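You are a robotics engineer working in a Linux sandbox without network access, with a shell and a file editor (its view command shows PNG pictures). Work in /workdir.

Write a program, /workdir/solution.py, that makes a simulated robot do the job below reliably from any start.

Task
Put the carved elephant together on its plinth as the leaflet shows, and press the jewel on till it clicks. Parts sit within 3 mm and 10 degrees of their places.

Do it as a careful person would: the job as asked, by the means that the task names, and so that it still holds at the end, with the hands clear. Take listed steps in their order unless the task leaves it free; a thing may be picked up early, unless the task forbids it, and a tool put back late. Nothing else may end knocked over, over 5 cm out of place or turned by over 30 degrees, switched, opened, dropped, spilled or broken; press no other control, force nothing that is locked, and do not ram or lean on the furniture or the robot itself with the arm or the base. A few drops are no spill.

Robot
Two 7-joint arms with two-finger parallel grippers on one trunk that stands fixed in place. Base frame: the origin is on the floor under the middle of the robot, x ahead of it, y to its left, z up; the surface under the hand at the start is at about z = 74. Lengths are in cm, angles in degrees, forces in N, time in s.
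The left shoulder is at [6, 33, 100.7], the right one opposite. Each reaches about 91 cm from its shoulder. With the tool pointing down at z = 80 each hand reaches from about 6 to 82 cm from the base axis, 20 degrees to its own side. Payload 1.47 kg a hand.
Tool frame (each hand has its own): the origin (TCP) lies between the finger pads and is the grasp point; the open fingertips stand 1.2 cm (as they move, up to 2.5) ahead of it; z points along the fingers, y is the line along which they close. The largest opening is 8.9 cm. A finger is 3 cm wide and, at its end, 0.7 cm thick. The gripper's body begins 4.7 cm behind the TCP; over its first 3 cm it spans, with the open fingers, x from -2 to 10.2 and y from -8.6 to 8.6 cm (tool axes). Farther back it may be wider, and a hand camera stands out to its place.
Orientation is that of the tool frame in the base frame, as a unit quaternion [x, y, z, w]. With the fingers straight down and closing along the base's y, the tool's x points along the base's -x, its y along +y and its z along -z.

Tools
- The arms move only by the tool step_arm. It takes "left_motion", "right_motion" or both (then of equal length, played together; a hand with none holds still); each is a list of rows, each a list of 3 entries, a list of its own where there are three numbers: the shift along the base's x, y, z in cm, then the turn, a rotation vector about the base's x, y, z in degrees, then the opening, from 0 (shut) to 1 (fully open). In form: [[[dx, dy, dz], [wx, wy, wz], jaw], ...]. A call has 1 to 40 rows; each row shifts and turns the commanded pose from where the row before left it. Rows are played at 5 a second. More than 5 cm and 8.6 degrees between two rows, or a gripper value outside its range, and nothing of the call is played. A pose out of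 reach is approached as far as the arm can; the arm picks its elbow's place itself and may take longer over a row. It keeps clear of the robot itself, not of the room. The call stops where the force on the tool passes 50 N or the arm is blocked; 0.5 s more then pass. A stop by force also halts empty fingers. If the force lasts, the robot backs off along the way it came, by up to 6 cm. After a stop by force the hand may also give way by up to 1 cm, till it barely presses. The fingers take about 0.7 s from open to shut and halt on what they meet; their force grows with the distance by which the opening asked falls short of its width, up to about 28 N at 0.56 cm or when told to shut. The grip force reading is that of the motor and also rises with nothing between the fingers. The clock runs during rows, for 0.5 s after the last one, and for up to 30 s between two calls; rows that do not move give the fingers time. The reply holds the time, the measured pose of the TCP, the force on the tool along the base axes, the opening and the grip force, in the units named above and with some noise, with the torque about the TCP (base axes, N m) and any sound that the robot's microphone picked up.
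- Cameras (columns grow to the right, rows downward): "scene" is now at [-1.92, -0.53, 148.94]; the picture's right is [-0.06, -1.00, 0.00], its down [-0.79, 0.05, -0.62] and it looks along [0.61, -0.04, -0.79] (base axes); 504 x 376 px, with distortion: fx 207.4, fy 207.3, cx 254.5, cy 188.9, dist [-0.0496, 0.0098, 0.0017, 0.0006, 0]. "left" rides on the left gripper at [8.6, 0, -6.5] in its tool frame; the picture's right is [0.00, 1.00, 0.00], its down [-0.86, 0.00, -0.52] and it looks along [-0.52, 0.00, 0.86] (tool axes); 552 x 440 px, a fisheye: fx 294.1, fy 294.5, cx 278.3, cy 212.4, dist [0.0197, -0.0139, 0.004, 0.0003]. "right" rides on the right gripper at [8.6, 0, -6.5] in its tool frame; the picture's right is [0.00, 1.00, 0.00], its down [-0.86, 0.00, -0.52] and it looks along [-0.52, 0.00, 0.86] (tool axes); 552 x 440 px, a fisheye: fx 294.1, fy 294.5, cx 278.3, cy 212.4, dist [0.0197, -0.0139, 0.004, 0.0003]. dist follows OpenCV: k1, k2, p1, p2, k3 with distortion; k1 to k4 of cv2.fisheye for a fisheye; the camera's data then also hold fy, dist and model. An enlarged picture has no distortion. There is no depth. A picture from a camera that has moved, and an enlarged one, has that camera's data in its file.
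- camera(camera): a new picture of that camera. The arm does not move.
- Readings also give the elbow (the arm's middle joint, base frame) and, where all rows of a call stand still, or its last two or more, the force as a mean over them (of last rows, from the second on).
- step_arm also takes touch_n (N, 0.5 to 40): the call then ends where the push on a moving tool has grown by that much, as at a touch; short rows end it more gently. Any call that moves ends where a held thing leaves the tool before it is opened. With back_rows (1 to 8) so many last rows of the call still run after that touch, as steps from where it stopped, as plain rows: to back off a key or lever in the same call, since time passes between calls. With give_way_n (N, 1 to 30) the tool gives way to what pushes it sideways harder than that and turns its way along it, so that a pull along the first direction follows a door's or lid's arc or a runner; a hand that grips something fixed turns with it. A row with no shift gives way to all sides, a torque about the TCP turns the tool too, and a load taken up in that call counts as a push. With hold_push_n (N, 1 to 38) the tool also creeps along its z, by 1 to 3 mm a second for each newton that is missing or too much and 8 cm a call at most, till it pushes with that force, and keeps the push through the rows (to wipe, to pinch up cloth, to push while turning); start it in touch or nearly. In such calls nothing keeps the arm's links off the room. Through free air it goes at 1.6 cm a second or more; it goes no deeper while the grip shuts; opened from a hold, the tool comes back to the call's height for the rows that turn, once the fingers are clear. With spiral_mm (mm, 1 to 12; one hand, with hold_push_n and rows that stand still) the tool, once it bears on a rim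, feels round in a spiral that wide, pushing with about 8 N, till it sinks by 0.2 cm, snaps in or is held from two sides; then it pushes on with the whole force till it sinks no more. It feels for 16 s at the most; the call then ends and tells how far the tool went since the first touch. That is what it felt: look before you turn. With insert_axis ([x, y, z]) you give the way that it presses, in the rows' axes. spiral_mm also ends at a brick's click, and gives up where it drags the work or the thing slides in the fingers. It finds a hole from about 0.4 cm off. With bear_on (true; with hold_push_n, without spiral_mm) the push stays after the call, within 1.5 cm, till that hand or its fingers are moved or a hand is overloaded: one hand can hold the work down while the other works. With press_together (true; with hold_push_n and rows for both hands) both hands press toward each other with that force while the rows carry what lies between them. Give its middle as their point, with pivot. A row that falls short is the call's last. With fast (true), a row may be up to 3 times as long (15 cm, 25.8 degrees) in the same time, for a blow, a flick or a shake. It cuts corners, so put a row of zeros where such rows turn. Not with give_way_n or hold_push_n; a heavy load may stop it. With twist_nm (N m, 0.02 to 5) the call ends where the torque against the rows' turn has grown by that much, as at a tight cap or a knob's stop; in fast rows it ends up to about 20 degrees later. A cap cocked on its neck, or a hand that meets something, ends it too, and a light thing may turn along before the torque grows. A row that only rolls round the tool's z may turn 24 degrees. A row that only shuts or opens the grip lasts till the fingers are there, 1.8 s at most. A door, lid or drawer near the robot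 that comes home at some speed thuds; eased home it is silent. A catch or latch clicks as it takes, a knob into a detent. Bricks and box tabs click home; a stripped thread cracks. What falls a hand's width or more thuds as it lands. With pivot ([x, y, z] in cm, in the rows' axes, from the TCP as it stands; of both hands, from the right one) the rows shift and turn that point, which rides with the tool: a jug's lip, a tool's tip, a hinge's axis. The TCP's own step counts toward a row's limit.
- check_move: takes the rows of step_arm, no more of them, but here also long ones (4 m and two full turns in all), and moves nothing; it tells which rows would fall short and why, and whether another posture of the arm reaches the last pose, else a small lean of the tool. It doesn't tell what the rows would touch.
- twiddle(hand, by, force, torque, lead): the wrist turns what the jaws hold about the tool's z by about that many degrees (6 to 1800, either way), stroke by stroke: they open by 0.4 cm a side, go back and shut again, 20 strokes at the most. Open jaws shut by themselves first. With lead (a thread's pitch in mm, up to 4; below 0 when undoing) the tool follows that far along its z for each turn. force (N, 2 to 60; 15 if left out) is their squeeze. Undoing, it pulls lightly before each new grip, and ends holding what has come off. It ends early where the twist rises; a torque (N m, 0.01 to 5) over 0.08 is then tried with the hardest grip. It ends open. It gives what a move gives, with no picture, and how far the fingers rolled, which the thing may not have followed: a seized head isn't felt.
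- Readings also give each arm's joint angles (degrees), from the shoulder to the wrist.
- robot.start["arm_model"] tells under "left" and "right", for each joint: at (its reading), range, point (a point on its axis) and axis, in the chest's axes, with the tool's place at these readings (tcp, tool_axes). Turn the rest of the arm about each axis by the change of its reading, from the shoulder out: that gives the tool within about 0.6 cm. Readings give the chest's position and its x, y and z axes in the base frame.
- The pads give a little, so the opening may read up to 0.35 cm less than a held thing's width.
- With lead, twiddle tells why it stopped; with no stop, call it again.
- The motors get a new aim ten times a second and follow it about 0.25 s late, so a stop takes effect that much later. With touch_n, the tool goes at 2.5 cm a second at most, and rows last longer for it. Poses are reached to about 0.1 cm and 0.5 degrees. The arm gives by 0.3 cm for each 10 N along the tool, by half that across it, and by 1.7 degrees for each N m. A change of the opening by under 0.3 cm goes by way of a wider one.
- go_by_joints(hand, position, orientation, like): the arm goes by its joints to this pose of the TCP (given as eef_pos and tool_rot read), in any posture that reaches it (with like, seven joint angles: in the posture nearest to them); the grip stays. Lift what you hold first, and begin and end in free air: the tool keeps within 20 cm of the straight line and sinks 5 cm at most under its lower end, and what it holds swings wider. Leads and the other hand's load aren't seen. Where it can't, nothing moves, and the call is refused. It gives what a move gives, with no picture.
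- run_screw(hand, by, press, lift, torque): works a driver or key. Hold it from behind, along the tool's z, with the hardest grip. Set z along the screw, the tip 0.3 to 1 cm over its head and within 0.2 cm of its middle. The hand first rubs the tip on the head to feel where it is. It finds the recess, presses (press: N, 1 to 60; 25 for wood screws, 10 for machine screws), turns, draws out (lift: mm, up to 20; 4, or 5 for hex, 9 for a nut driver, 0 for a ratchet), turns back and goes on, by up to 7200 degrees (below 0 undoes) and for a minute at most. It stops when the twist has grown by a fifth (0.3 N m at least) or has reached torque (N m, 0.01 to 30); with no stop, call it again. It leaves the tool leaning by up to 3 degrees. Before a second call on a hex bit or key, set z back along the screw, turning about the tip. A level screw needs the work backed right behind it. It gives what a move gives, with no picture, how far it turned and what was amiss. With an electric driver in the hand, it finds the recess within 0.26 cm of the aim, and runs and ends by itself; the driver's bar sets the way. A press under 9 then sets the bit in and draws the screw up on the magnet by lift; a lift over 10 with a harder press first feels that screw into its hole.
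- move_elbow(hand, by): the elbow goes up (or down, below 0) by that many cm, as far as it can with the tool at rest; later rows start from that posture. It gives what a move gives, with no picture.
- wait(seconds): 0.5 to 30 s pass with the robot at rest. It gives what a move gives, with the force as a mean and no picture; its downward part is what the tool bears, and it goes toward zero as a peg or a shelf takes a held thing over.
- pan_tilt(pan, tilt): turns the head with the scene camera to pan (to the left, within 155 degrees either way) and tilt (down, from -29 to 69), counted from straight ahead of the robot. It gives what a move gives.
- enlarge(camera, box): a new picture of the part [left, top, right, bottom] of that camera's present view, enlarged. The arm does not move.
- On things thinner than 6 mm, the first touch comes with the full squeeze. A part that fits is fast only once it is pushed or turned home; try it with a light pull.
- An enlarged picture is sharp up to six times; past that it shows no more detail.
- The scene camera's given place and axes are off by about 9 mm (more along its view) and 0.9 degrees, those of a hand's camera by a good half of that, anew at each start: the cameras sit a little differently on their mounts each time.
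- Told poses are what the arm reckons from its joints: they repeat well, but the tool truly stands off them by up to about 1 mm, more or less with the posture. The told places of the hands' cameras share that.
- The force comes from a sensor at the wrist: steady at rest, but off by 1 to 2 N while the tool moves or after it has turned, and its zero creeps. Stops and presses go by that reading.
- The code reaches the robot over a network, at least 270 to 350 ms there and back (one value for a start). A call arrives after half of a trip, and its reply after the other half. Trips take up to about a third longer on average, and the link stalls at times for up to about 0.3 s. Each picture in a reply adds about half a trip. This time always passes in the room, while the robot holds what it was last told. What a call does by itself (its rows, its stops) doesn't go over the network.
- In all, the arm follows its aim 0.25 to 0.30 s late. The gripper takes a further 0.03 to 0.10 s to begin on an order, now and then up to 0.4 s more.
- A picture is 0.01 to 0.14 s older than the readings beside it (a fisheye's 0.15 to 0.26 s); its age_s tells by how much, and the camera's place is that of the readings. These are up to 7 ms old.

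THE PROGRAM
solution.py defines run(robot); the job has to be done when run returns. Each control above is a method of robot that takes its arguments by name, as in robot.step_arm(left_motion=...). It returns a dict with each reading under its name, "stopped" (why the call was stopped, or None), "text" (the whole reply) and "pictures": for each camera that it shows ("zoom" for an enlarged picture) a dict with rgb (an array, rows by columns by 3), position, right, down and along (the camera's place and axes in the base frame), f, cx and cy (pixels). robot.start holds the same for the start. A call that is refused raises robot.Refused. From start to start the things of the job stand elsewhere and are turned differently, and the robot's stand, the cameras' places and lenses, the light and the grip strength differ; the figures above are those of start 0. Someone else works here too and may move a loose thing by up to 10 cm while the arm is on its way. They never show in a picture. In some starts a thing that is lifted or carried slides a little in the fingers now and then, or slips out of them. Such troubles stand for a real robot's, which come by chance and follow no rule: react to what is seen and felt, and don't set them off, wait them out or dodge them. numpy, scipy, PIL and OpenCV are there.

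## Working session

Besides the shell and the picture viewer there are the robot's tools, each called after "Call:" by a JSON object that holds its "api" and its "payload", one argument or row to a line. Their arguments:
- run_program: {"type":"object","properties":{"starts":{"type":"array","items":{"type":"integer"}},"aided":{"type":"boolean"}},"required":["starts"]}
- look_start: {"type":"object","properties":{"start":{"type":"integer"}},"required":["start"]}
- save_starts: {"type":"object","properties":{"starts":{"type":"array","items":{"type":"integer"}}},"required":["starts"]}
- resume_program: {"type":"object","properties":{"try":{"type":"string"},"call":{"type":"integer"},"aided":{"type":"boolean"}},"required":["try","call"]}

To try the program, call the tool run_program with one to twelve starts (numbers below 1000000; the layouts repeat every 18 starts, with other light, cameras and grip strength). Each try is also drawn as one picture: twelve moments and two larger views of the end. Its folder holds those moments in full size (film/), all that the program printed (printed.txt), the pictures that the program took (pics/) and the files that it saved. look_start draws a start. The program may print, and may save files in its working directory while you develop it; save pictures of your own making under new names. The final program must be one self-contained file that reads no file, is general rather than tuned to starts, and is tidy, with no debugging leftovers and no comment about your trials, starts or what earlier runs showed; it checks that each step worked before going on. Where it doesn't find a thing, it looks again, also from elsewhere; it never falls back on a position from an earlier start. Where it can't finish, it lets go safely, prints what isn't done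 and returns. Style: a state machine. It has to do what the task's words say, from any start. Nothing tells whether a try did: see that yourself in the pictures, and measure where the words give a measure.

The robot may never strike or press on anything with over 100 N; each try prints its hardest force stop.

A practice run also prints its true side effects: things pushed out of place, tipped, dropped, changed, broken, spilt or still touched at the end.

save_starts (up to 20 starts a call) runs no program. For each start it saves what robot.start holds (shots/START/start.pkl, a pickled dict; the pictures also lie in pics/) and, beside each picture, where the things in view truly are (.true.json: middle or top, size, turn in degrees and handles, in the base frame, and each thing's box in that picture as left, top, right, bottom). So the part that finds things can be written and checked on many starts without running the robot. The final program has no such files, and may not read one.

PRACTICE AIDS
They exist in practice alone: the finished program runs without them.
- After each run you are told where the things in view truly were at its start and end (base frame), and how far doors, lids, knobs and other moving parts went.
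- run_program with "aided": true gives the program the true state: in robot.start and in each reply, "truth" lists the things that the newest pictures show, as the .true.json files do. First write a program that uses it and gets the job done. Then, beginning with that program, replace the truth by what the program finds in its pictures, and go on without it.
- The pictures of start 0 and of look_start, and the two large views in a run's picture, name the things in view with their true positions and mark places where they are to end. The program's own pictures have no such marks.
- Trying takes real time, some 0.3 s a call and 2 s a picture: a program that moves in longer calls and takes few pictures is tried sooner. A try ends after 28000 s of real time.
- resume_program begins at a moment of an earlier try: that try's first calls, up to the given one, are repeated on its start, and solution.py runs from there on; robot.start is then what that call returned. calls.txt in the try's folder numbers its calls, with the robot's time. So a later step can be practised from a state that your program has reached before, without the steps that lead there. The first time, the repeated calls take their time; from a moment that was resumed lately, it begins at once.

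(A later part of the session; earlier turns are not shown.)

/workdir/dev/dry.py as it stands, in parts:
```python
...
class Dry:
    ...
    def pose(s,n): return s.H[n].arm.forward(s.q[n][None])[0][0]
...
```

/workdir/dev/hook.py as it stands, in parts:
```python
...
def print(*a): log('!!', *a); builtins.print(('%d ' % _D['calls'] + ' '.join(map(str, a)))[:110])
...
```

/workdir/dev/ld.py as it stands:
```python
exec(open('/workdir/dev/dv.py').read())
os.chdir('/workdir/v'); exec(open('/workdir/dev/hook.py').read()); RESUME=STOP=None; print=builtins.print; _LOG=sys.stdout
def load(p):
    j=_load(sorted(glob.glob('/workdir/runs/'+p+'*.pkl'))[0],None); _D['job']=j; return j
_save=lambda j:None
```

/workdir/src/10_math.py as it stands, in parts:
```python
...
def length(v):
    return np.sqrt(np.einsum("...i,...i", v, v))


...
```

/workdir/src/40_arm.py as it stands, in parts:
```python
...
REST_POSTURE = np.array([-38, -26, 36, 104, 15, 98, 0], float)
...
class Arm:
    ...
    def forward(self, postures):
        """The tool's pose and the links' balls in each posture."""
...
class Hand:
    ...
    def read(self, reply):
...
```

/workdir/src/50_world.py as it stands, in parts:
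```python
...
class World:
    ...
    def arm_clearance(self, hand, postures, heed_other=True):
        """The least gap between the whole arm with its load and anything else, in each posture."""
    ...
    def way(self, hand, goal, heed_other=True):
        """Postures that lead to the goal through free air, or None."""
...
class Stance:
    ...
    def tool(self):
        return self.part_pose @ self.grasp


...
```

```bash
cd /workdir; cat src/80_job.py
```

```text
# ----------------------------------------------------------- state machine

class State(Enum):
    SURVEY = auto()       # find the table and what is on it
    CALIBRATE = auto()    # find how the cameras sit
    CHOOSE = auto()       # take up the leaflet's next step
    SEEK = auto()         # look again for whatever is not where it was
    LOCATE = auto()       # look closely at the part
    PLAN = auto()         # choose hand and grasp
    APPROACH = auto()     # hover over the part and see that it is still there
    PICK = auto()
    ROUTE = auto()        # see whether this grasp will do for the seat
    HAND_OVER = auto()
    SET_DOWN = auto()     # lay the part where it can be gripped better
    CARRY = auto()
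    ALIGN = auto()
    INSERT = auto()
    PRESS = auto()        # the jewel, till it clicks
    VERIFY = auto()       # see that the part is home before letting go
    RELEASE = auto()
    FINAL_CHECK = auto()
    RECOVER = auto()
    GIVE_UP = auto()
    DONE = auto()


@dataclass(eq=False)
class Step:
    """One seat on the elephant, and the part that is in it."""
    name: str
    kind: Kind
    carrier: "Step"
    local: np.ndarray
    part: Thing = None
    setbacks: int = 0

    @property
    def seat(self):
        return self.carrier.part.pose @ self.local

    @property
    def outlet(self):
        return self.seat[:3, 2] * (self.kind.depth + 0.9)

    def nearest_seat(self, part):
        """The seat, turned as the part's symmetry allows to be most like the part's pose."""
        local = inverse(self.seat) @ part.pose
        yaw = heading(swing(local[:3, 2], Z) @ local)
        return self.seat @ turn(Z, yaw if self.kind.period == ROUND else self.kind.period * round(yaw / self.kind.period))

    def error(self, part):
        """How far a part is beside its seat, above it, and turned from it."""
        six = twist(inverse(self.nearest_seat(part)) @ part.pose)
        return length(six[:2]), six[2], length(six[3:])


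def leaflet_steps(plinth, shoulder):
    """The steps in the leaflet's order; the legs farthest from a shoulder go in first."""
    mirror = np.diag([1, -1, 1, 1])
    base = Step("plinth", PLINTH, None, np.eye(4), plinth)
    holes = sorted(LEG_HOLES, key=lambda hole: -length(apply(plinth.pose, hole) - shoulder))
    legs = [Step(f"leg {k + 1}", LEG, base, shift(*hole + PLINTH_TOP * Z)) for k, hole in enumerate(holes)]
    body = Step("body", BODY, base, shift(0, 0, PLINTH_TOP + LEG_TOP))
    saddle = Step("saddle", SADDLE, body, shift(0, 0, BACK_TOP))
    head = Step("head", HEAD, body, shift(*NECK))
    cup = Step("cup", CUP, body, shift(0, 0, BACK_TOP + SADDLE_TOP))
    return [base, *legs, body, saddle, head,
            Step("left tusk", TUSK, head, TUSK_SOCKET),
            Step("right tusk", TUSK, head, mirror @ TUSK_SOCKET @ mirror),
            Step("left ear", EAR, head, shift(*EAR_SLOT)),
            Step("right ear", EAR, head, mirror @ shift(*EAR_SLOT) @ mirror @ turn(Z, 180)),
            Step("tail", TAIL, body, shift(*RUMP)),
            cup, Step("jewel", JEWEL, cup, shift(0, 0, CUP_TOP))]


def held_slack(hand):
    """A held part can slide and swivel between the pads."""
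    part = hand.load
    slack = Slack(part, (0.3, 0.1, 0.3, 2.5, 6, 2.5), frame=inverse(part.local) @ shift(0, 0, 1.5))
    return slack


class Job:
    PATIENCE = 9

    def __init__(self, robot):
        self.rig = Rig(robot)
        self.world, self.eyes = self.rig.world, Eyes(self.rig)
        self.steps, self.step = [], Step("survey", TABLE, None, np.eye(4))
        self.part = self.hand = self.study = self.stance = self.grasp = None
        self.exits, self.stances = [], {}
        self.state = State.SURVEY

    def run(self):
        while self.state is not State.DONE:
            try:
                self.state = getattr(self, self.state.name.lower())()
            except Setback as setback:
                print(f"{self.step.name}: {setback}")
                self.step.setbacks += 1
                self.state = State.RECOVER if self.step.setbacks < self.PATIENCE else State.GIVE_UP

    # What the states share.

    def built(self):
        return [step.part for step in self.steps if step.part]

    def built_slacks(self):
        """The plinth may have been nudged, and every joint has a little play."""
        return [resting_slack(self.steps[0].part, 0.4, 3)] + [
            Slack(step.part, (0.03, 0.03, 0.03, 0.5, 0.5, 0.01 if step.kind.period == ROUND else 1.5),
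                  inverse(step.part.parent.pose) @ step.nearest_seat(step.part)) for step in self.steps[1:] if step.part]

    def study_seat(self, radius):
        point = (self.step.seat[:3, 3] + self.part.pose[:3, 3]) / 2
        return Study(self.eyes, self.part, [held_slack(self.hand)] + self.built_slacks(), point,
                     radius + 0.5 * self.part.shape.radius, self.step.carrier.part)

    def cameras(self):
        return [self.eyes.head] + [hand.camera for hand in self.rig.hands]

    def seat_stances(self, hand, grasps):
        return Stances(self.world, hand, self.part, grasps, self.step.seat @ self.part.kind.spins, self.step.outlet)

    def leaves(self, hand):
        if hand not in self.stances:
            self.stances[hand] = self.seat_stances(hand, grasps_of(self.part.kind))
        return self.stances[hand]

    def takes(self, hand, pose):
        return Stances(self.world, hand, self.part, grasps_of(self.part.kind), pose @ self.part.kind.spins, 2 * Z)

    def hands_by_nearness(self, point):
        return sorted(self.rig.hands, key=lambda hand: length(hand.arm.shoulder - point))

    def hover(self, hand, pose, posture):
        postures, change = hand.arm.follow(pose[None], posture)
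        if np.isinf(change[0]):
            raise Setback("the place is out of reach")
        self.rig.travel(hand, postures[0])

    def reach_in(self, hand, goal):
        """Takes the open fingers round the part, feeling for anything in their way."""
        self.rig.make_room(hand, goal)
        self.exits = [(hand, hand.tool.pose)]
        self.rig.sweep(hand, goal @ shift(0, 0, -4.5))
        if self.rig.glide(hand, goal, last=0.08, touch_n=3.5)["stopped"]:
            if length(hand.tool.pose[:3, 3] - goal[:3, 3]) > 0.25:
                raise Setback("the fingers met something on their way to the part")
            self.rig.glide(hand, hand.tool.pose @ shift(0, 0, -0.05))

    # The states.

    def survey(self):
        for hand in self.rig.hands:
            self.rig.follow(hand, [REST_POSTURE])
        views = self.eyes.find_table(pan=(-5, -12, 2)[self.step.setbacks % 3])
        self.eyes.take_stock(views, thorough=False)
        if self.eyes.missing():
            self.eyes.take_stock(views, thorough=True)
        if not self.world.of(PLINTH):
            raise Setback("the plinth is not in sight")
        return State.CALIBRATE

    def calibrate(self):
        self.eyes.calibrate()
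        plinth, (left, right) = self.world.of(PLINTH)[0], self.rig.hands
        if plinth.pose[:3, 0] @ (plinth.centre - right.arm.shoulder) < 0:
            plinth.local = plinth.local @ turn(Z, 180)
        self.steps = leaflet_steps(plinth, left.arm.shoulder)
        return State.CHOOSE

    def choose(self):
        waiting = [step for step in self.steps if not step.part]
        if not waiting:
            return State.FINAL_CHECK
        self.step, self.stances = waiting[0], {}
        loose = sorted((thing for thing in self.world.of(self.step.kind) if thing not in self.built()),
                       key=lambda thing: thing.centre[0])
        if not loose:
            raise Setback("the part is not in sight")
        self.part = loose[self.step.setbacks % len(loose)]
        return State.LOCATE

    def seek(self):
        self.rig.park(*[hand for hand in self.rig.hands if not hand.load])
        views = self.eyes.tiles(self.world.table)
        self.eyes.review(views)
        self.eyes.take_stock(views, thorough=True)
        return State.ROUTE if self.hand and self.hand.load else State.CHOOSE

    def locate(self):
        part = self.part
        slacks = [resting_slack(thing) for thing in (part, part.parent) if thing is not self.world.table]
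        self.study = Study(self.eyes, part, slacks, part.centre, part.shape.radius + 2)
        self.study.pursue(self.cameras(), self.hands_by_nearness(part.centre)[0], 0.16, 0.8)
        if self.study.support(part)[0] < 0.5:
            raise Setback("the part is not where it was")
        return State.PLAN

    def plan(self):
        hands = self.hands_by_nearness(self.part.centre)
        takes = {hand: self.takes(hand, self.part.pose) for hand in hands}
        plans = []
        for hand in hands:
            if not plans or plans[0][0] > 4.5:
                plans += [(take.cost + leave.cost, take) for take, leave in direct_plans(takes[hand], self.leaves(hand))]
        if not plans:
            givings = {hand: assortment(takes[hand], 12) for hand in hands}
            plans = [(take.cost + 20, take) for hand in hands for take in givings[hand]]
            for hand in hands:
                if givings[hand] and self.part.kind.passable:
                    pair = handover_pair(self.part.kind, givings[hand], assortment(self.leaves(hand.other), 30))
                    plans += [pair[:2]] if pair else []
        if not plans:
            raise Setback("neither hand can get at the part")
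        self.stance = min(plans, key=lambda plan: plan[0])[1]
        self.hand, self.grasp = self.stance.hand, inverse(self.part.pose) @ self.stance.tool
        return State.APPROACH

    def approach(self):
        hand, part, study = self.hand, self.part, self.study
        self.rig.set_fingers(hand, self.stance.opening)
        self.hover(hand, self.stance.tool @ shift(0, 0, -Stances.BACK_OFF), self.stance.posture)
        earlier = len(study.views)
        for camera in (hand.camera, self.eyes.head):
            if len(study.views) == earlier:
                study.look(camera)
        study.fit(0.5)
        score, share = support(study.views[earlier:], part, self.world.scene())
        if share > 0 and score < 0.45:
            raise Setback("the part is not where it was")
        return State.PICK

    def pick(self):
        hand = self.hand
        self.reach_in(hand, self.part.pose @ self.grasp)
        self.rig.seize(hand, self.part, self.stance.width)
        above = shifted(hand.tool.pose, (2 + Stances.LIFT) * Z)
        self.exits = [(hand, above)]
        self.rig.make_room(hand, above)
        self.rig.sweep(hand, above, first=0.2)
        self.exits = []
        return State.ROUTE

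    def route(self):
        hand, part = self.hand, self.part
        table = self.seat_stances(hand, present_grasp(hand))
        if len(cheapest([table], np.arange(1))):
            self.stance = table.stance(0)
            return State.CARRY
        held = Stance(hand, part.pose, inverse(part.local), hand.width, hand.posture, 0)
        pair = part.kind.passable and handover_pair(part.kind, [held], assortment(self.leaves(hand.other), 30))
        if not pair:
            return State.SET_DOWN
        self.grasp, self.stance = pair[2:]
        return State.HAND_OVER

    def hand_over(self):
        giver, taker, part = self.hand, self.hand.other, self.part
        self.rig.set_fingers(taker, self.stance.opening)
        for hand, posture in zip((giver, taker), meeting(self.world, giver, self.grasp)):
            self.rig.travel(hand, posture)
        study = Study(self.eyes, part, [held_slack(giver)], part.centre, part.shape.radius + 1.5)
        if study.pursue(self.cameras(), None, 0, 0.6).support(part)[0] < 0.5:
            raise Setback("the part has shifted in the fingers")
        self.reach_in(taker, part.pose @ self.grasp)
        self.rig.seize(taker, part, self.stance.width)
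        self.hand, giver.load = taker, None
        self.exits = [(giver, giver.tool.pose @ shift(0, 0, -Stances.BACK_OFF))]
        self.rig.let_go(giver)
        self.rig.back_off(giver)
        self.exits = []
        return State.ROUTE

    def set_down(self):
        hand, part = self.hand, self.part
        best = None
        for stance in itertools.islice(resting_stances(self.world, hand), 8):
            plans = [plan for taker in self.hands_by_nearness(self.step.seat[:3, 3])
                     for plan in direct_plans(self.takes(taker, stance.rest), self.leaves(taker))]
            cost = stance.cost + min([take.cost + leave.cost for take, leave in plans], default=20)
            best = min(best or (cost, stance), (cost, stance), key=lambda option: option[0])
            if plans:
                break
        if best is None:
            raise Setback("there is no place to set the part down")
        stance = best[1]
        above = shifted(stance.tool, (2 + Stances.LIFT) * Z)
        self.hover(hand, above, stance.posture)
        self.rig.make_room(hand, stance.tool)
        self.exits = [(hand, above)]
        self.rig.glide(hand, shifted(stance.tool, -0.5 * Z), last=0.05, touch_n=3)
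        if hand.tool.pose[2, 3] > stance.tool[2, 3] + 1:
            raise Setback("the part met something before the table")
        self.rig.glide(hand, shifted(hand.tool.pose, 0.05 * Z))
        hand.unload().put(stance.rest, self.world.table)
        self.rig.let_go(hand)
        self.rig.back_off(hand)
        self.exits = []
        return State.LOCATE

    def carry(self):
        hand, step = self.hand, self.step
        self.hover(hand, shifted(self.stance.tool, step.outlet + Stances.LIFT * Z), self.stance.posture)
        study = self.study_seat(7).pursue([hand.camera, self.eyes.head], None, 0, 0.7)
        for thing in (self.part, step.carrier.part):
            score, share = study.support(thing)
            if score < 0.4 and share > 0.3:
                raise Setback(f"the {thing.kind.name} is not where it was")
        self.exits = [(hand, hand.tool.pose)]
        goal = shifted(step.nearest_seat(self.part), step.outlet) @ inverse(self.part.local)
        self.rig.make_room(hand, shifted(goal, -step.outlet))
        self.rig.sweep(hand, goal, last=0.3, touch_n=4)
        self.exits.append((hand, goal))
        return State.ALIGN

    def align(self):
        hand, step = self.hand, self.step
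        for _ in range(4):
            self.study_seat(3).pursue(self.cameras(), hand.other, 0.05, 0.5)
            goal = shifted(step.nearest_seat(self.part), step.outlet)
            miss = twist(inverse(goal) @ self.part.pose)
            self.rig.sweep(hand, goal @ inverse(self.part.local), last=0.3)
            if length(miss[:2]) < 0.15 and length(miss[3:]) < 2.5:
                return State.INSERT
        raise Setback("the part does not come into line with its seat")

    def insert(self):
        hand, step = self.hand, self.step
        self.rig.glide(hand, shifted(hand.tool.pose, -step.outlet - 0.3 * unit(step.outlet)), 0.1, 0.1, touch_n=4)
        proud = step.error(self.part)[1]
        if step.kind is JEWEL and proud < 0.6:
            return State.PRESS
        if proud > 0.2:
            raise Setback(f"the part stopped {proud:.1f} cm short of its seat")
        return State.VERIFY

    def press(self):
        for force in (15, 25, 35):
            reply = self.rig.glide(self.hand, shifted(self.hand.tool.pose, -1.5 * Z), 0.06, 0.06, touch_n=force)
            if "click" in reply["text"]:
                return State.VERIFY
        raise Setback("the jewel did not click")

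    def verify(self):
        study = self.study_seat(3).pursue(self.cameras(), None, 0, 0.5)
        aside, proud, turned = self.step.error(self.part)
        if aside > 0.2 or proud > 0.2 or turned > 7 or study.support(self.part)[0] < 0.4:
            raise Setback("the part is not seen in its seat")
        return State.RELEASE

    def release(self):
        hand, step = self.hand, self.step
        step.part = hand.unload(step.carrier.part)
        self.exits = [(hand, hand.tool.pose @ shift(0, 0, -Stances.BACK_OFF))]
        self.rig.let_go(hand)
        self.rig.back_off(hand)
        self.exits = []
        return State.CHOOSE

    def final_check(self):
        self.rig.park(*self.rig.hands)
        return State.DONE

    def recover(self):
        while self.exits:
            hand, pose = self.exits.pop()
            self.rig.glide(hand, pose, first=0.2)
        if not self.steps:
            return State.SURVEY
        return State.ROUTE if self.hand and self.hand.load else State.SEEK

    def give_up(self):
        print("Not done:", ", ".join(step.name for step in self.steps if not step.part) or "everything")
        return State.DONE


def run(robot):
    Job(robot).run()
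```

```bash
cd /workdir; ls runs/013_start8 | tr '\n' ' '; echo; cut -c1-210 runs/013_start8/log.txt | sed -n '1,75p'
```

```text
calls.txt d0010_stock.jpg d0050_cal.jpg d0054_locate_leg.jpg d0058_approach_leg.jpg d0066_carry_leg.jpg d0075_align_leg.jpg d0079_verify_leg.jpg d0084_locate_leg.jpg d0091_approach_leg.jpg d0099_carry_leg.jpg d0108_align_leg.jpg d0112_verify_leg.jpg d0115_locate_leg.jpg d0120_approach_leg.jpg d0129_carry_leg.jpg d0138_align_leg.jpg d0142_verify_leg.jpg d0148_locate_leg.jpg d0152_approach_leg.jpg d0161_carry_leg.jpg d0171_align_leg.jpg d0175_verify_leg.jpg d0182_locate_body.jpg d0186_approach_body.jpg d0195_carry_body.jpg d0198_carry_body.jpg d0201_carry_body.jpg film film.png log.txt pics printed.txt s0000_SURVEY.pkl s0010_CALIBRATE.pkl s0050_CHOOSE.pkl s0050_LOCATE.pkl s0054_PLAN.pkl s0062_CARRY.pkl s0062_ROUTE.pkl s0067_ALIGN.pkl s0076_INSERT.pkl s0077_VERIFY.pkl s0079_RELEASE.pkl s0081_CHOOSE.pkl s0081_LOCATE.pkl s0084_PLAN.pkl s0095_CARRY.pkl s0095_ROUTE.pkl s0100_ALIGN.pkl s0109_INSERT.pkl s0110_VERIFY.pkl s0112_RELEASE.pkl s0114_CHOOSE.pkl s0114_LOCATE.pkl s0115_PLAN.pkl s0124_CARRY.pkl s0124_ROUTE.pkl s0130_ALIGN.pkl s0139_INSERT.pkl s0140_VERIFY.pkl s0142_RELEASE.pkl s0144_CHOOSE.pkl s0144_LOCATE.pkl s0148_PLAN.pkl s0156_CARRY.pkl s0156_ROUTE.pkl s0162_ALIGN.pkl s0172_INSERT.pkl s0173_VERIFY.pkl s0175_RELEASE.pkl s0177_CHOOSE.pkl s0177_LOCATE.pkl s0182_PLAN.pkl s0190_CARRY.pkl s0190_ROUTE.pkl s0195_RECOVER.pkl s0196_CARRY.pkl s0196_ROUTE.pkl s0198_RECOVER.pkl s0199_CARRY.pkl s0199_ROUTE.pkl s0201_GIVE_UP.pkl solution.py 
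   0    0.0 SURVEY survey (real 0 cpu 1)
   1    3.8     go_b l [ 41.1   25.11 115.87] F [-2.0, 1.4, -0.1] w 8.89 q [-40 -27  37 104  16  98  -1] dq 2 
   2    8.2     go_b r [ 41.16 -25.09 115.87] F [4.6, 1.8, 7.7] w 8.89 q [-40 -27  37 104  16  98  -1] dq 2 
  10    9.6   stock plinth 0.76 [53. -0.], saddle 0.88 [38.  4.], body 0.87 [38. 30.], head 0.80 [ 63. -22.], leg 0.92 [70. 28.], leg 0.86 [42. 17.], leg 0.86 [33. -3.], leg 0.84 [41. -8.], jewel 0.89 [ 55. -14
  10    9.6 CALIBRATE survey (real 31 cpu 22)
  17   40.6     go_b l [40.48 13.42 99.71] F [-1.0, 1.3, -0.1] w 8.89 q [ 25 -36   1 157  26  29 -66] dq 0 
  20   44.8     go_b l [47.28 15.57 92.16] F [-2.1, 1.6, -0.1] w 8.89 q [  8  -4  -2 137  56  53 -18] dq 1 
  23   51.0     go_b l [45.   -3.1  87.71] F [-0.6, 0.7, -0.4] w 8.89 q [ 38  16  10 114 -22  50 -89] dq 2 
  26   56.5     go_b l [41.23  6.89 86.37] F [0.7, -0.8, -0.2] w 8.89 q [  36   -6   -5  155  -37    2 -152] dq 7 
  29   64.3     go_b l [55.58  6.02 88.97] F [-0.8, 0.7, -0.8] w 8.89 q [   8   24   19  100    3   58 -107] dq 1 
  32   73.1     go_b l [ 41.09  25.06 115.87] F [-1.5, 1.7, -0.2] w 8.89 q [-40 -27  37 104  16  98  -1] dq 2 
  33   75.3     go_b r [ 32.34  -9.92 104.81] F [4.3, 1.3, 6.1] w 8.89 q [ 10 -61  30 157  32  46   7] dq 1 
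  36   83.2     go_b r [40.71 -5.79 97.85] F [3.7, 0.9, 5.4] w 8.89 q [ 22 -18  17 138  -1  43 -24] dq 0 
  37   85.0     go_b r [43.71  2.24 87.38] F [2.4, 0.7, 2.6] w 8.89 q [ 46   7  -1 132 -28  25 -60] dq 2 
  40   95.0     go_b r [50.05 -7.87 86.95] F [3.8, 1.9, 6.9] w 8.89 q [ 11   5  19 138  43  16  35] dq 2 
  43  104.6     go_b r [46.31 -4.43 88.55] F [3.1, 1.5, 5.9] w 8.89 q [ 20   0  22 147  42  -3  76] dq 2 
  44  106.6     go_b r [38.36 -3.71 88.86] F [1.9, 1.6, 3.9] w 8.89 q [ 28   2  34 164  44 -41 124] dq 16 
  47  116.4     go_b r [43.71 -1.58 88.59] F [4.8, 2.0, 7.0] w 8.89 q [ 38   3   3 132 -10  34  36] dq 1 
  50  126.2     go_b r [ 41.1  -25.11 115.89] F [4.8, 2.2, 7.7] w 8.89 q [-40 -27  37 104  16  98  -1] dq 2 
  50  126.2   cal table [ 26.   -48.9   73.87  -0.    -0.02  -0.1 ] leaflet [68.69 -4.98 74.35  0.05  1.34  0.61] plinth [ 51.12   0.34  73.88  -0.15  -0.41 108.92] true-est [-0.02 -0.04  0.12] yaw -71.0/109 ti
  50  126.2   lens scene [-0.11 -0.09 -0.02 -0.06  0.05 -0.02] []
  50  126.2   lens left [ 0.07 -0.27  0.48  0.08  0.07  0.72] [[-0.03, 0.05, -0.03], [-0.03, -0.05, 0.02], [0.06, -0.02, -0.0], [-0.01, 0.0, -0.02], [0.01, 0.01, 0.04]]
  50  126.2   lens right [ 0.15 -0.1   1.01  0.18  0.49  0.01] [[-0.0, -0.02, -0.05], [-0.03, 0.08, 0.01], [0.01, -0.03, -0.0], [-0.0, -0.06, 0.02], [0.02, 0.02, 0.03]]
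  50  126.2 CHOOSE survey (real 147 cpu 70)
  50  126.2 LOCATE leg 1 (real 147 cpu 70)
  54  138.6   fit leg ['s', 'l', 'r'] moved [-0.04 -0.02 -0.   -0.01  0.   -0.  ] doubt 0.069 sup [0.89 1.  ] true-est [ 0.03 -0.    0.06] yaw -161.0/0 tilt 0
  54  138.6 PLAN leg 1 (real 156 cpu 70)
  54  138.6   stance right cost 0.4 tilt 0 tip [0.  0.  1.9] dir [ 0.  0. -1.] q [ 28.   6.  22. 144.  -4.  31.  54.]
  54  138.6 APPROACH leg 1 (real 156 cpu 71)
  55  142.5     step r [ 41.12 -25.09 115.87] F [5.0, 1.9, 7.5] w 3.39 q [-39 -26  37 104  16  98  -1] rows 1  
  56  144.8     go_b r [30.96 -2.16 86.3 ] F [4.6, 1.9, 7.5] w 3.39 q [ 20  -6  31 141   4  44  48] dq 1 
  58  146.1   fit leg ['s', 'l', 'r', 'r'] moved [ 0.02 -0.01  0.   -0.    0.02  0.  ] doubt 0.050 sup [0.87 1.  ] true-est [0.01 0.   0.06] yaw -161.0/0 tilt 0
  58  146.1 PICK leg 1 (real 160 cpu 71)
  59  148.2     step r [30.98 -2.17 83.76] F [4.7, 2.0, 7.6] w 3.39 q [ 20  -2  31 143   1  39  50] rows 2  
  60  152.1     step r [30.99 -2.21 79.27] F [0.3, 0.2, 0.0] w 3.39 q [ 20   6  30 144  -6  31  56] rows 15 {'touch_n': 3.5} 
  61  153.8     step r [30.99 -2.21 79.28] F [0.3, 0.1, 0.2] w 2.42 q [ 20   6  30 144  -6  31  56] rows 2  
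  62  156.7     step r [30.94 -2.23 86.31] F [0.3, 0.2, -0.1] w 2.42 q [ 20  -6  31 141   4  44  48] rows 10  
  62  156.7 ROUTE leg 1 (real 166 cpu 71)
  62  156.7   stance right cost 0.3 tilt 1 tip [ 0.01 -0.01  1.9 ] dir [ 0.  0. -1.] q [ 32.  30.   2. 105.  -1.  44.   0.]
  62  156.7 CARRY leg 1 (real 166 cpu 71)
  63  158.8     go_b r [53.49 -2.06 86.99] F [-0.1, 0.2, -0.6] w 2.42 q [ 31  24   2 102  -2  54   0] dq 0 
  66  160.2   fit leg ['r', 's'] moved [ 0.08 -0.   -0.02  0.14 -0.27 -0.13] doubt 0.118 sup [0.83 0.97] ref [0.73 0.97] err [0.08 6.9  0.16] true-est [0.08 0.03 0.16] yaw -127.0/34 tilt 0
  67  164.7     step r [53.52 -2.01 81.94] F [0.1, -0.1, -0.1] w 2.42 q [ 31  28   2 104  -2  47   1] rows 11 {'touch_n': 4} 
  67  164.7 ALIGN leg 1 (real 174 cpu 72)
  71  169.2     go_b l [ 44.75  22.78 104.32] F [-1.8, 1.3, -0.7] w 8.89 q [ -3 -24  32 133 -28  64 -14] dq 1 
  72  171.6     go_b l [35.29 15.   92.55] F [-1.2, 0.7, -0.7] w 8.89 q [ 20 -20  34 148 -35  61 -16] dq 0 
  73  173.9     go_b l [35.75  0.39 99.34] F [-0.9, 0.6, -1.0] w 8.89 q [ 21 -24  35 143 -28  37 -18] dq 1 
  75  175.3   fit leg ['s', 'l', 'r', 'l'] moved [-0.01 -0.   -0.   -0.07  0.14 -0.87] doubt 0.045 sup [0.82 0.95] ref [0.75 0.96] err [0.1  1.86 0.16] true-est [ 0.02 -0.02  0.09] yaw -127.0/33 tilt 0
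  76  177.6     step r [53.39 -2.1  82.01] F [0.3, -0.1, -0.1] w 2.42 q [ 31  28   3 104  -2  47   0] rows 1  
  76  177.6 INSERT leg 1 (real 190 cpu 73)
  77  182.9     step r [53.44 -2.04 80.06] F [-0.7, 0.8, 3.3] w 2.42 q [ 31  30   3 105  -2  45   0] rows 22 {'touch_n': 4} 
  77  182.9 VERIFY leg 1 (real 193 cpu 73)
  79  182.9   fit leg ['l', 'r'] moved [ 0.    0.    0.01  0.06  0.18 -0.7 ] doubt 0.058 sup [0.81 0.98] ref [0.72 0.57] err [0.08 0.01 0.4 ] true-est [0.06 0.02 0.17] yaw -127.0/32 tilt 0
  79  182.9 RELEASE leg 1 (real 196 cpu 74)
  80  186.0     step r [53.38 -2.11 79.8 ] F [0.0, -0.1, -0.1] w 3.36 q [ 31  30   3 105  -2  44   0] rows 3  
  81  188.5     step r [53.35 -2.08 86.8 ] F [0.0, -0.1, 0.1] w 3.36 q [ 30  24   3 102  -1  54   0] rows 8  
  81  188.5 CHOOSE leg 1 (real 199 cpu 74)
  81  188.5 LOCATE leg 2 (real 199 cpu 74)
  84  188.5   fit leg ['s', 'l', 'r'] moved [ 0.01  0.02  0.    0.01 -0.01  0.  ] doubt 0.061 sup [0.88 1.  ] true-est [ 0.04 -0.04  0.04] yaw -28.0/0 tilt 0
  84  188.5 PLAN leg 2 (real 202 cpu 74)
  84  188.5   stance right cost 0.7 tilt 0 tip [0.6 0.  1.9] dir [ 0.  0. -1.] q [ 35.  10.   3. 137.  -1.  33. 114.]
  84  188.5 APPROACH leg 2 (real 203 cpu 75)
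  85  193.1     step r [53.37 -2.07 86.82] F [0.0, -0.1, -0.2] w 3.36 q [ 30  24   3 102  -1  54   0] rows 1  
  86  195.7     go_b l [ 32.26   2.32 109.34] F [-0.6, 0.9, -1.0] w 8.89 q [ 30 -36  28 136 -18  54 -30] dq 0 
  87  197.5     go_b l [ 39.06  26.33 116.52] F [-1.5, 1.7, -0.5] w 8.89 q [ -6 -37  17 120  -2  82  -5] dq 1 
  88  199.3     go_b l [ 41.12  25.07 115.86] F [-2.1, 1.4, -0.4] w 8.89 q [-40 -27  37 104  16  98  -1] dq 2 
  89  202.7     go_b r [39.69 -6.28 86.31] F [-0.7, -0.3, -1.2] w 3.36 q [ 13   1  25 134  -1  45 114] dq 4 
  91  204.0   fit leg ['s', 'l', 'r', 'r'] moved [-0.03 -0.03 -0.    0.01  0.    0.  ] doubt 0.045 sup [0.9 1. ] true-est [ 0.07 -0.01  0.04] yaw -28.0/0 tilt 0
  91  204.0 PICK leg 2 (real 215 cpu 77)
  92  206.1     step r [39.69 -6.35 83.79] F [-0.5, -0.4, -0.8] w 3.36 q [ 13   4  25 136  -3  40 116] rows 2  
  93  209.9     step r [39.73 -6.3  79.27] F [-0.1, -0.2, -0.2] w 3.36 q [ 11  12  27 137 -10  33 120] rows 15 {'touch_n': 3.5} 
  94  211.6     step r [39.73 -6.31 79.28] F [0.1, -0.2, 0.0] w 2.42 q [ 11  12  27 137 -10  33 120] rows 2  
  95  214.5     step r [39.71 -6.29 86.31] F [0.1, 0.5, -0.1] w 2.42 q [ 10   1  29 135   0  44 114] rows 10  
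  95  214.5 ROUTE leg 2 (real 221 cpu 77)
  95  214.5   stance right cost 0.3 tilt 1 tip [-0.09  0.59  1.88] dir [ 0.  0. -1.] q [ 32.  25.   2. 114.  -0.  42.   0.]
```

```bash
cd /workdir; cut -c1-210 runs/013_start8/log.txt | grep -n "fit\|!!" | tail -32;  cut -c1-210 runs/013_start8/log.txt | tail -42; cat dev/dv.py
```

```text
26:  54  138.6   fit leg ['s', 'l', 'r'] moved [-0.04 -0.02 -0.   -0.01  0.   -0.  ] doubt 0.069 sup [0.89 1.  ] true-est [ 0.03 -0.    0.06] yaw -161.0/0 tilt 0
32:  58  146.1   fit leg ['s', 'l', 'r', 'r'] moved [ 0.02 -0.01  0.   -0.    0.02  0.  ] doubt 0.050 sup [0.87 1.  ] true-est [0.01 0.   0.06] yaw -161.0/0 tilt 0
42:  66  160.2   fit leg ['r', 's'] moved [ 0.08 -0.   -0.02  0.14 -0.27 -0.13] doubt 0.118 sup [0.83 0.97] ref [0.73 0.97] err [0.08 6.9  0.16] true-est [0.08 0.03 0.16] yaw -127.0/34 tilt 0
48:  75  175.3   fit leg ['s', 'l', 'r', 'l'] moved [-0.01 -0.   -0.   -0.07  0.14 -0.87] doubt 0.045 sup [0.82 0.95] ref [0.75 0.96] err [0.1  1.86 0.16] true-est [ 0.02 -0.02  0.09] yaw -127.0/33 tilt 0
53:  79  182.9   fit leg ['l', 'r'] moved [ 0.    0.    0.01  0.06  0.18 -0.7 ] doubt 0.058 sup [0.81 0.98] ref [0.72 0.57] err [0.08 0.01 0.4 ] true-est [0.06 0.02 0.17] yaw -127.0/32 tilt 0
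59:  84  188.5   fit leg ['s', 'l', 'r'] moved [ 0.01  0.02  0.    0.01 -0.01  0.  ] doubt 0.061 sup [0.88 1.  ] true-est [ 0.04 -0.04  0.04] yaw -28.0/0 tilt 0
68:  91  204.0   fit leg ['s', 'l', 'r', 'r'] moved [-0.03 -0.03 -0.    0.01  0.    0.  ] doubt 0.045 sup [0.9 1. ] true-est [ 0.07 -0.01  0.04] yaw -28.0/0 tilt 0
78:  99  219.3   fit leg ['r', 's'] moved [ 0.02 -0.04 -0.03 -0.3   0.37  0.56] doubt 0.112 sup [0.82 0.97] ref [0.74 0.95] err [0.06 6.82 0.19] true-est [-0.02  0.01  0.15] yaw 81.0/109 tilt 0
84: 108  233.6   fit leg ['s', 'l', 'r', 'l'] moved [-0.01 -0.01  0.03  0.21  0.17 -0.3 ] doubt 0.044 sup [0.82 0.73] ref [0.74 0.9 ] err [0.05 2.01 0.63] true-est [-0.01  0.01  0.1 ] yaw 81.0/109 tilt 0
89: 112  241.0   fit leg ['l', 'r'] moved [-0.01  0.06 -0.01  0.63  0.15 -0.05] doubt 0.067 sup [0.8 0.7] ref [0.74 0.51] err [0.1  0.07 1.06] true-est [0.05 0.01 0.15] yaw 81.0/109 tilt 1
95: 115  246.3   fit leg ['l'] moved [ 0.09  0.05 -0.    0.02  0.01 -0.  ] doubt 0.114 sup [0.93 1.  ] true-est [-0.07 -0.03  0.03] yaw 21.0/0 tilt 0
102: 120  253.8   fit leg ['l', 'l'] moved [-0.04  0.01 -0.    0.    0.02 -0.  ] doubt 0.058 sup [0.91 1.  ] true-est [-0.03 -0.04  0.03] yaw 21.0/0 tilt 0
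113: 129  270.9   fit leg ['l', 's'] moved [-0.04 -0.05 -0.07 -0.37 -0.19 -0.07] doubt 0.108 sup [0.83 0.98] ref [0.74 0.93] err [0.03 6.84 0.29] true-est [ 0.01 -0.11  0.1 ] yaw 85.0/64 tilt 1
119: 138  287.1   fit leg ['s', 'l', 'r', 'r'] moved [-0.01  0.   -0.01  0.04 -0.01 -0.31] doubt 0.044 sup [0.83 0.95] ref [0.72 0.86] err [0.09 1.91 0.25] true-est [ 0.01 -0.05  0.13] yaw 85.0/64 tilt 1
124: 142  294.7   fit leg ['l', 'r'] moved [ 0.04 -0.01  0.01 -0.09 -0.37  0.01] doubt 0.053 sup [0.8  0.98] ref [0.7  0.66] err [ 0.03 -0.03  0.43] true-est [-0.01 -0.02  0.16] yaw 85.0/64 tilt 1
131: 148  304.8   fit leg ['s', 'l'] moved [-0.02  0.16 -0.    0.03 -0.   -0.  ] doubt 0.069 sup [0.89 1.  ] true-est [-0.06 -0.16  0.04] yaw -9.0/0 tilt 0
137: 152  311.7   fit leg ['s', 'l', 'l'] moved [ 0.01 -0.02 -0.   -0.01  0.01  0.  ] doubt 0.049 sup [0.9 1. ] true-est [-0.06 -0.14  0.04] yaw -9.0/0 tilt 0
148: 161  328.8   fit leg ['l', 's'] moved [-0.   -0.11 -0.03 -1.32 -0.39 -0.26] doubt 0.133 sup [0.83 0.99] ref [0.7  0.82] err [0.04 6.96 1.66] true-est [ 0.01 -0.02  0.09] yaw 10.0/19 tilt 2
154: 171  364.1   fit leg ['l', 'r', 'r', 'r'] moved [-0.   -0.01  0.01  0.02  0.18 -0.4 ] doubt 0.044 sup [0.85 0.79] ref [0.76 0.65] err [0.12 1.87 0.5 ] true-est [ 0.04 -0.02  0.09] yaw 10.0/18 tilt 1
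159: 175  371.8   fit leg ['l', 'r'] moved [ 0.01  0.    0.03 -0.06  0.44  0.  ] doubt 0.067 sup [0.83 0.63] ref [0.72 0.62] err [0.07 0.03 0.81] true-est [ 0.01 -0.09  0.03] yaw 10.0/18 tilt 0
167: 182  383.1   fit body ['s', 'l'] moved [ 0.01 -0.03 -0.    0.02 -0.02  0.02] doubt 0.070 sup [0.87 1.  ] true-est [-0.03 -0.05  0.06] yaw 160.0/160 tilt 0
173: 186  389.3   fit body ['s', 'l', 'l'] moved [ 0.06  0.01 -0.    0.03 -0.12  0.05] doubt 0.055 sup [0.8 1. ] true-est [ 0.03 -0.06  0.06] yaw 160.0/160 tilt 0
184: 195  406.6   fit body ['l', 's'] moved [-0.03 -0.01  0.02  0.1  -0.03  0.41] doubt 0.105 sup [0.85 0.98] ref [0.74 0.86] err [0.17 6.88 0.27] true-est [-0.06 -0.08  0.06] yaw 109.0/109 tilt 1
185: 195  406.6 !! body: the right arm has no free way
191: 198  410.7   fit body ['l', 's'] moved [ 0.    0.   -0.    0.02  0.03 -0.  ] doubt 0.099 sup [0.84 0.96] ref [0.75 0.86] err [0.1  6.81 0.25] true-est [-0.04 -0.08  0.12] yaw 109.0/109 tilt 1
192: 198  410.7 !! body: the right arm has no free way
198: 201  414.5   fit body ['l', 's'] moved [-0.   -0.   -0.   -0.03  0.04 -0.03] doubt 0.099 sup [0.84 0.97] ref [0.74 0.86] err [0.11 6.79 0.23] true-est [-0.04 -0.08  0.13] yaw 109.0/109 tilt 1
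199: 201  414.5 !! body: the right arm has no free way
201: 201  414.5 !! Not done: body, saddle, head, left tusk, right tusk, left ear, right ear, tail, cup, jewel
 176  374.7     step l [48.24  2.4  81.08] F [0.0, 0.3, 0.2] w 3.33 q [ 34  23   3 114  -4  44  73] rows 3  
 177  377.2     step l [48.22  2.16 88.07] F [-0.1, 0.2, -0.1] w 3.33 q [ 33  16   3 111  -3  54  72] rows 8  
 177  377.2 CHOOSE leg 4 (real 398 cpu 106)
 177  377.2 LOCATE body (real 398 cpu 106)
 179  379.8     go_b l [42.33 15.2  97.45] F [0.1, -0.2, 0.2] w 3.33 q [ 28 -13   0 130  -4  62  45] dq 0 
 180  381.8     go_b l [31.18 30.1  92.69] F [0.0, -0.3, 0.1] w 3.33 q [ 27 -46  -9 161 -22  66  -2] dq 2 
 182  383.1   fit body ['s', 'l'] moved [ 0.01 -0.03 -0.    0.02 -0.02  0.02] doubt 0.070 sup [0.87 1.  ] true-est [-0.03 -0.05  0.06] yaw 160.0/160 tilt 0
 182  383.1 PLAN body (real 404 cpu 107)
 182  383.1   stance left cost 0.7 tilt 30 tip [0.75 0.   1.42] dir [ 0.5   0.   -0.87] q [  6.  16.   2. 132.  -7.  62.  -6.]
 182  383.1 APPROACH body (real 404 cpu 107)
 183  385.7     step l [31.22 30.06 92.73] F [0.0, 0.1, 0.0] w 6.72 q [ 27 -46  -9 161 -21  66  -1] rows 1  
 184  387.9     go_b l [41.7  28.86 83.23] F [0.1, -0.1, 0.7] w 6.72 q [  4  14   6 122  -6  73  -6] dq 0 
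 186  389.3   fit body ['s', 'l', 'l'] moved [ 0.06  0.01 -0.    0.03 -0.12  0.05] doubt 0.055 sup [0.8 1. ] true-est [ 0.03 -0.06  0.06] yaw 160.0/160 tilt 0
 186  389.3 PICK body (real 410 cpu 107)
 187  391.4     step l [40.36 29.31 81.03] F [-0.2, -0.1, 0.4] w 6.72 q [  4  14   6 126  -7  69  -5] rows 2  
 188  395.2     step l [38.29 30.15 77.2 ] F [-0.2, -0.2, -0.1] w 6.72 q [  4  16   5 132  -8  62  -6] rows 15 {'touch_n': 3.5} 
 189  397.5     step l [38.31 30.13 77.23] F [-0.8, -0.3, 3.1] w 5.77 q [  4  16   5 132  -8  62  -6] rows 2  
 190  400.4     step l [38.26 30.07 84.15] F [-0.1, -0.1, -2.2] w 5.77 q [  4   8   5 130  -6  73  -7] rows 10  
 190  400.4 ROUTE body (real 416 cpu 107)
 190  400.4   stance left cost 0.6 tilt 30 tip [ 0.7  -0.03  1.5 ] dir [ 0.5   0.   -0.87] q [ 40.  48.   4.  67. -17.  91. -24.]
 190  400.4 CARRY body (real 416 cpu 107)
 191  403.1     go_b l [54.52  7.71 99.13] F [0.3, -0.4, -2.6] w 5.77 q [ 36  33   5  69 -28 101 -18] dq 1 
 192  405.2     go_b l [51.23  0.13 90.46] F [0.2, -0.3, -2.1] w 5.77 q [ 37  45  10  62 -20 101 -24] dq 1 
 195  406.6   fit body ['l', 's'] moved [-0.03 -0.01  0.02  0.1  -0.03  0.41] doubt 0.105 sup [0.85 0.98] ref [0.74 0.86] err [0.17 6.88 0.27] true-est [-0.06 -0.08  0.06] yaw 109.0/109 tilt 1
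 195  406.6 !! body: the right arm has no free way
 195  406.6 RECOVER body (real 424 cpu 109)
 196  410.7     step l [51.22  0.03 90.44] F [0.1, -0.5, -2.3] w 5.77 q [ 37  46  10  61 -20 101 -24] rows 1  
 196  410.7 ROUTE body (real 427 cpu 109)
 196  410.7   stance left cost 0.6 tilt 30 tip [ 0.73 -0.02  1.47] dir [ 0.5  -0.   -0.87] q [ 39.  48.   5.  68. -17.  91. -24.]
 196  410.7 CARRY body (real 427 cpu 109)
 198  410.7   fit body ['l', 's'] moved [ 0.    0.   -0.    0.02  0.03 -0.  ] doubt 0.099 sup [0.84 0.96] ref [0.75 0.86] err [0.1  6.81 0.25] true-est [-0.04 -0.08  0.12] yaw 109.0/109 tilt 1
 198  410.7 !! body: the right arm has no free way
 198  410.7 RECOVER body (real 430 cpu 110)
 199  414.5     step l [51.23  0.03 90.44] F [0.3, -0.4, -2.5] w 5.77 q [ 37  46  10  62 -20 101 -24] rows 1  
 199  414.5 ROUTE body (real 433 cpu 110)
 199  414.5   stance left cost 0.6 tilt 30 tip [ 0.73 -0.02  1.47] dir [ 0.5  -0.   -0.87] q [ 39.  48.   5.  68. -17.  91. -24.]
 199  414.5 CARRY body (real 433 cpu 111)
 201  414.5   fit body ['l', 's'] moved [-0.   -0.   -0.   -0.03  0.04 -0.03] doubt 0.099 sup [0.84 0.97] ref [0.74 0.86] err [0.11 6.79 0.23] true-est [-0.04 -0.08  0.13] yaw 109.0/109 tilt 1
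 201  414.5 !! body: the right arm has no free way
 201  414.5 GIVE_UP body (real 437 cpu 112)
 201  414.5 !! Not done: body, saddle, head, left tusk, right tusk, left ear, right ear, tail, cup, jewel
 201  414.5 END real 437 cpu 112
"""dev helpers: load the sources into one namespace"""
import glob,pickle,json,time,sys,re,os
for _f in sorted(glob.glob('/workdir/src/*.py')): exec(compile(open(_f).read(),_f,'exec'))
np.set_printoptions(suppress=True,precision=2,linewidth=200)
def truths(s):
    T={}
    for c in ('scene','left','right'):
        for t in json.load(open(f'/workdir/shots/{s}/pics/000_{c}.true.json'))['things']: T[(t['name'],tuple(t['centre']))]=t
    return [T[k] for k in sorted(T)]
def told(z):
    P=shift(*z['position']); P[:3,:3]=Rotation.from_matrix(np.array([z['right'],z['down'],z['along']]).T).as_matrix(); return P
def PR(pr):
    P=shift(*pr[0]); P[:3,:3]=pr[1]; return P
def draw(view,things,scene,sc=1,gain=1.5,txt='',spacing=4):
    im=(255*(view.rgb[...,::-1]/255)**(1/gain)).astype(np.uint8); im=cv2.resize(im,None,fx=sc,fy=sc,interpolation=cv2.INTER_AREA if sc<1 else cv2.INTER_CUBIC)
    for t in things:
        o=view.outline(t,scene,spacing/sc)
        for p,c in zip((o.pixels+.5)*sc,o.contrasts): im[int(p[1]),int(p[0])]=(0,255,0) if c.any() else (255,255,0)
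    cv2.putText(im,txt,(3,12),0,0.42,(0,255,255),1)
    return im
def sheet(ims,cols,f='/workdir/v/a.png'):
    h=max(i.shape[0] for i in ims); w=max(i.shape[1] for i in ims); M=np.zeros(((len(ims)+cols-1)//cols*h,cols*w,3),np.uint8)
    for k,i in enumerate(ims): M[k//cols*h:k//cols*h+i.shape[0],k%cols*w:k%cols*w+i.shape[1]]=i
    cv2.imwrite(f,M)
```

View /workdir/runs/013_start8/d0171_align_leg.jpg

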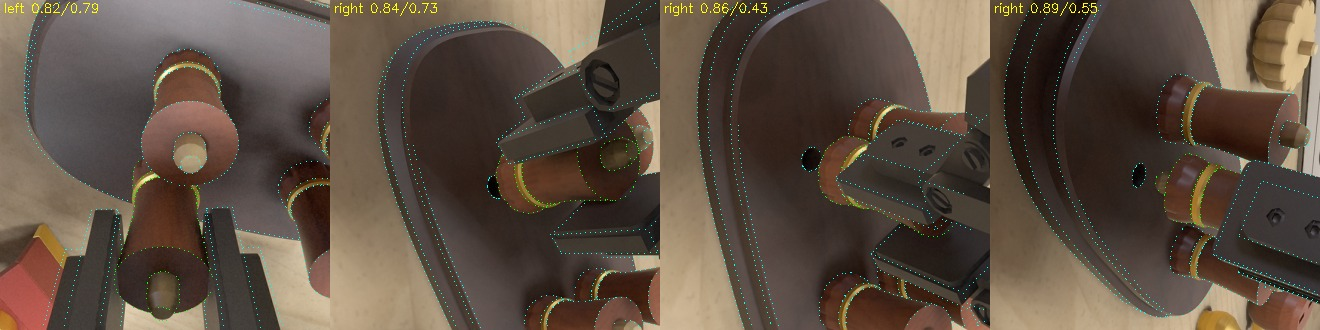

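```bash
cd /workdir; export OMP_NUM_THREADS=1 OPENBLAS_NUM_THREADS=1; cat > /tmp/a.py <<'E'
exec(open('/workdir/dev/ld.py').read())
j=load('013_start8/s0196_CARRY'); w=j.world; L,R=j.rig.hands
print(R.posture, R.tool.pose[:3,3], L.tool.pose[:3,3])
print(w.arm_clearance(R,np.array([R.posture,REST_POSTURE])), w.arm_clearance(R,np.array([R.posture,REST_POSTURE]),False))
print(w.way(R,REST_POSTURE), w.way(R,REST_POSTURE,False))
P=np.linspace(R.posture,REST_POSTURE,30); print(w.arm_clearance(R,P)); pl=R.arm.forward(P)[0][:,:3,3]; print(length(pl-np.linspace(pl[0],pl[-1],30)), pl[:,2])
E
python3 /tmp/a.py
```

```text
[ 73.   26.4   1.6 113.3 -57.   76.   42. ] [35.81  5.65 85.28] [51.22  0.03 90.44]
[0.66 3.  ] [3. 3.]
None [array([-38., -26.,  36., 104.,  15.,  98.,   0.])]
[ 0.66 -0.72 -1.27 -0.85 -0.99 -3.26 -5.33 -6.22 -5.55 -6.99 -8.16 -9.24 -8.26 -7.17 -7.07 -7.99 -6.89 -6.52 -5.74 -4.68 -3.24 -1.72 -0.21  1.25  2.62  3.    3.    3.    3.    3.  ]
[0.   1.18 2.26 3.26 4.17 4.99 5.72 6.37 6.92 7.39 7.78 8.08 8.29 8.42 8.47 8.44 8.33 8.13 7.86 7.51 7.09 6.59 6.01 5.36 4.64 3.85 2.99 2.06 1.06 0.  ] [ 85.3   86.39  87.49  88.6   89.72  90.85  91.99  93.14  94.3   95.47  96.64  97.82  99.   100.18 101.35 102.52 103.68 104.83 105.95 107.06 108.14 109.19 110.2  111.17 112.1  112.97 113.79 114.55 115.24 115.87]
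```

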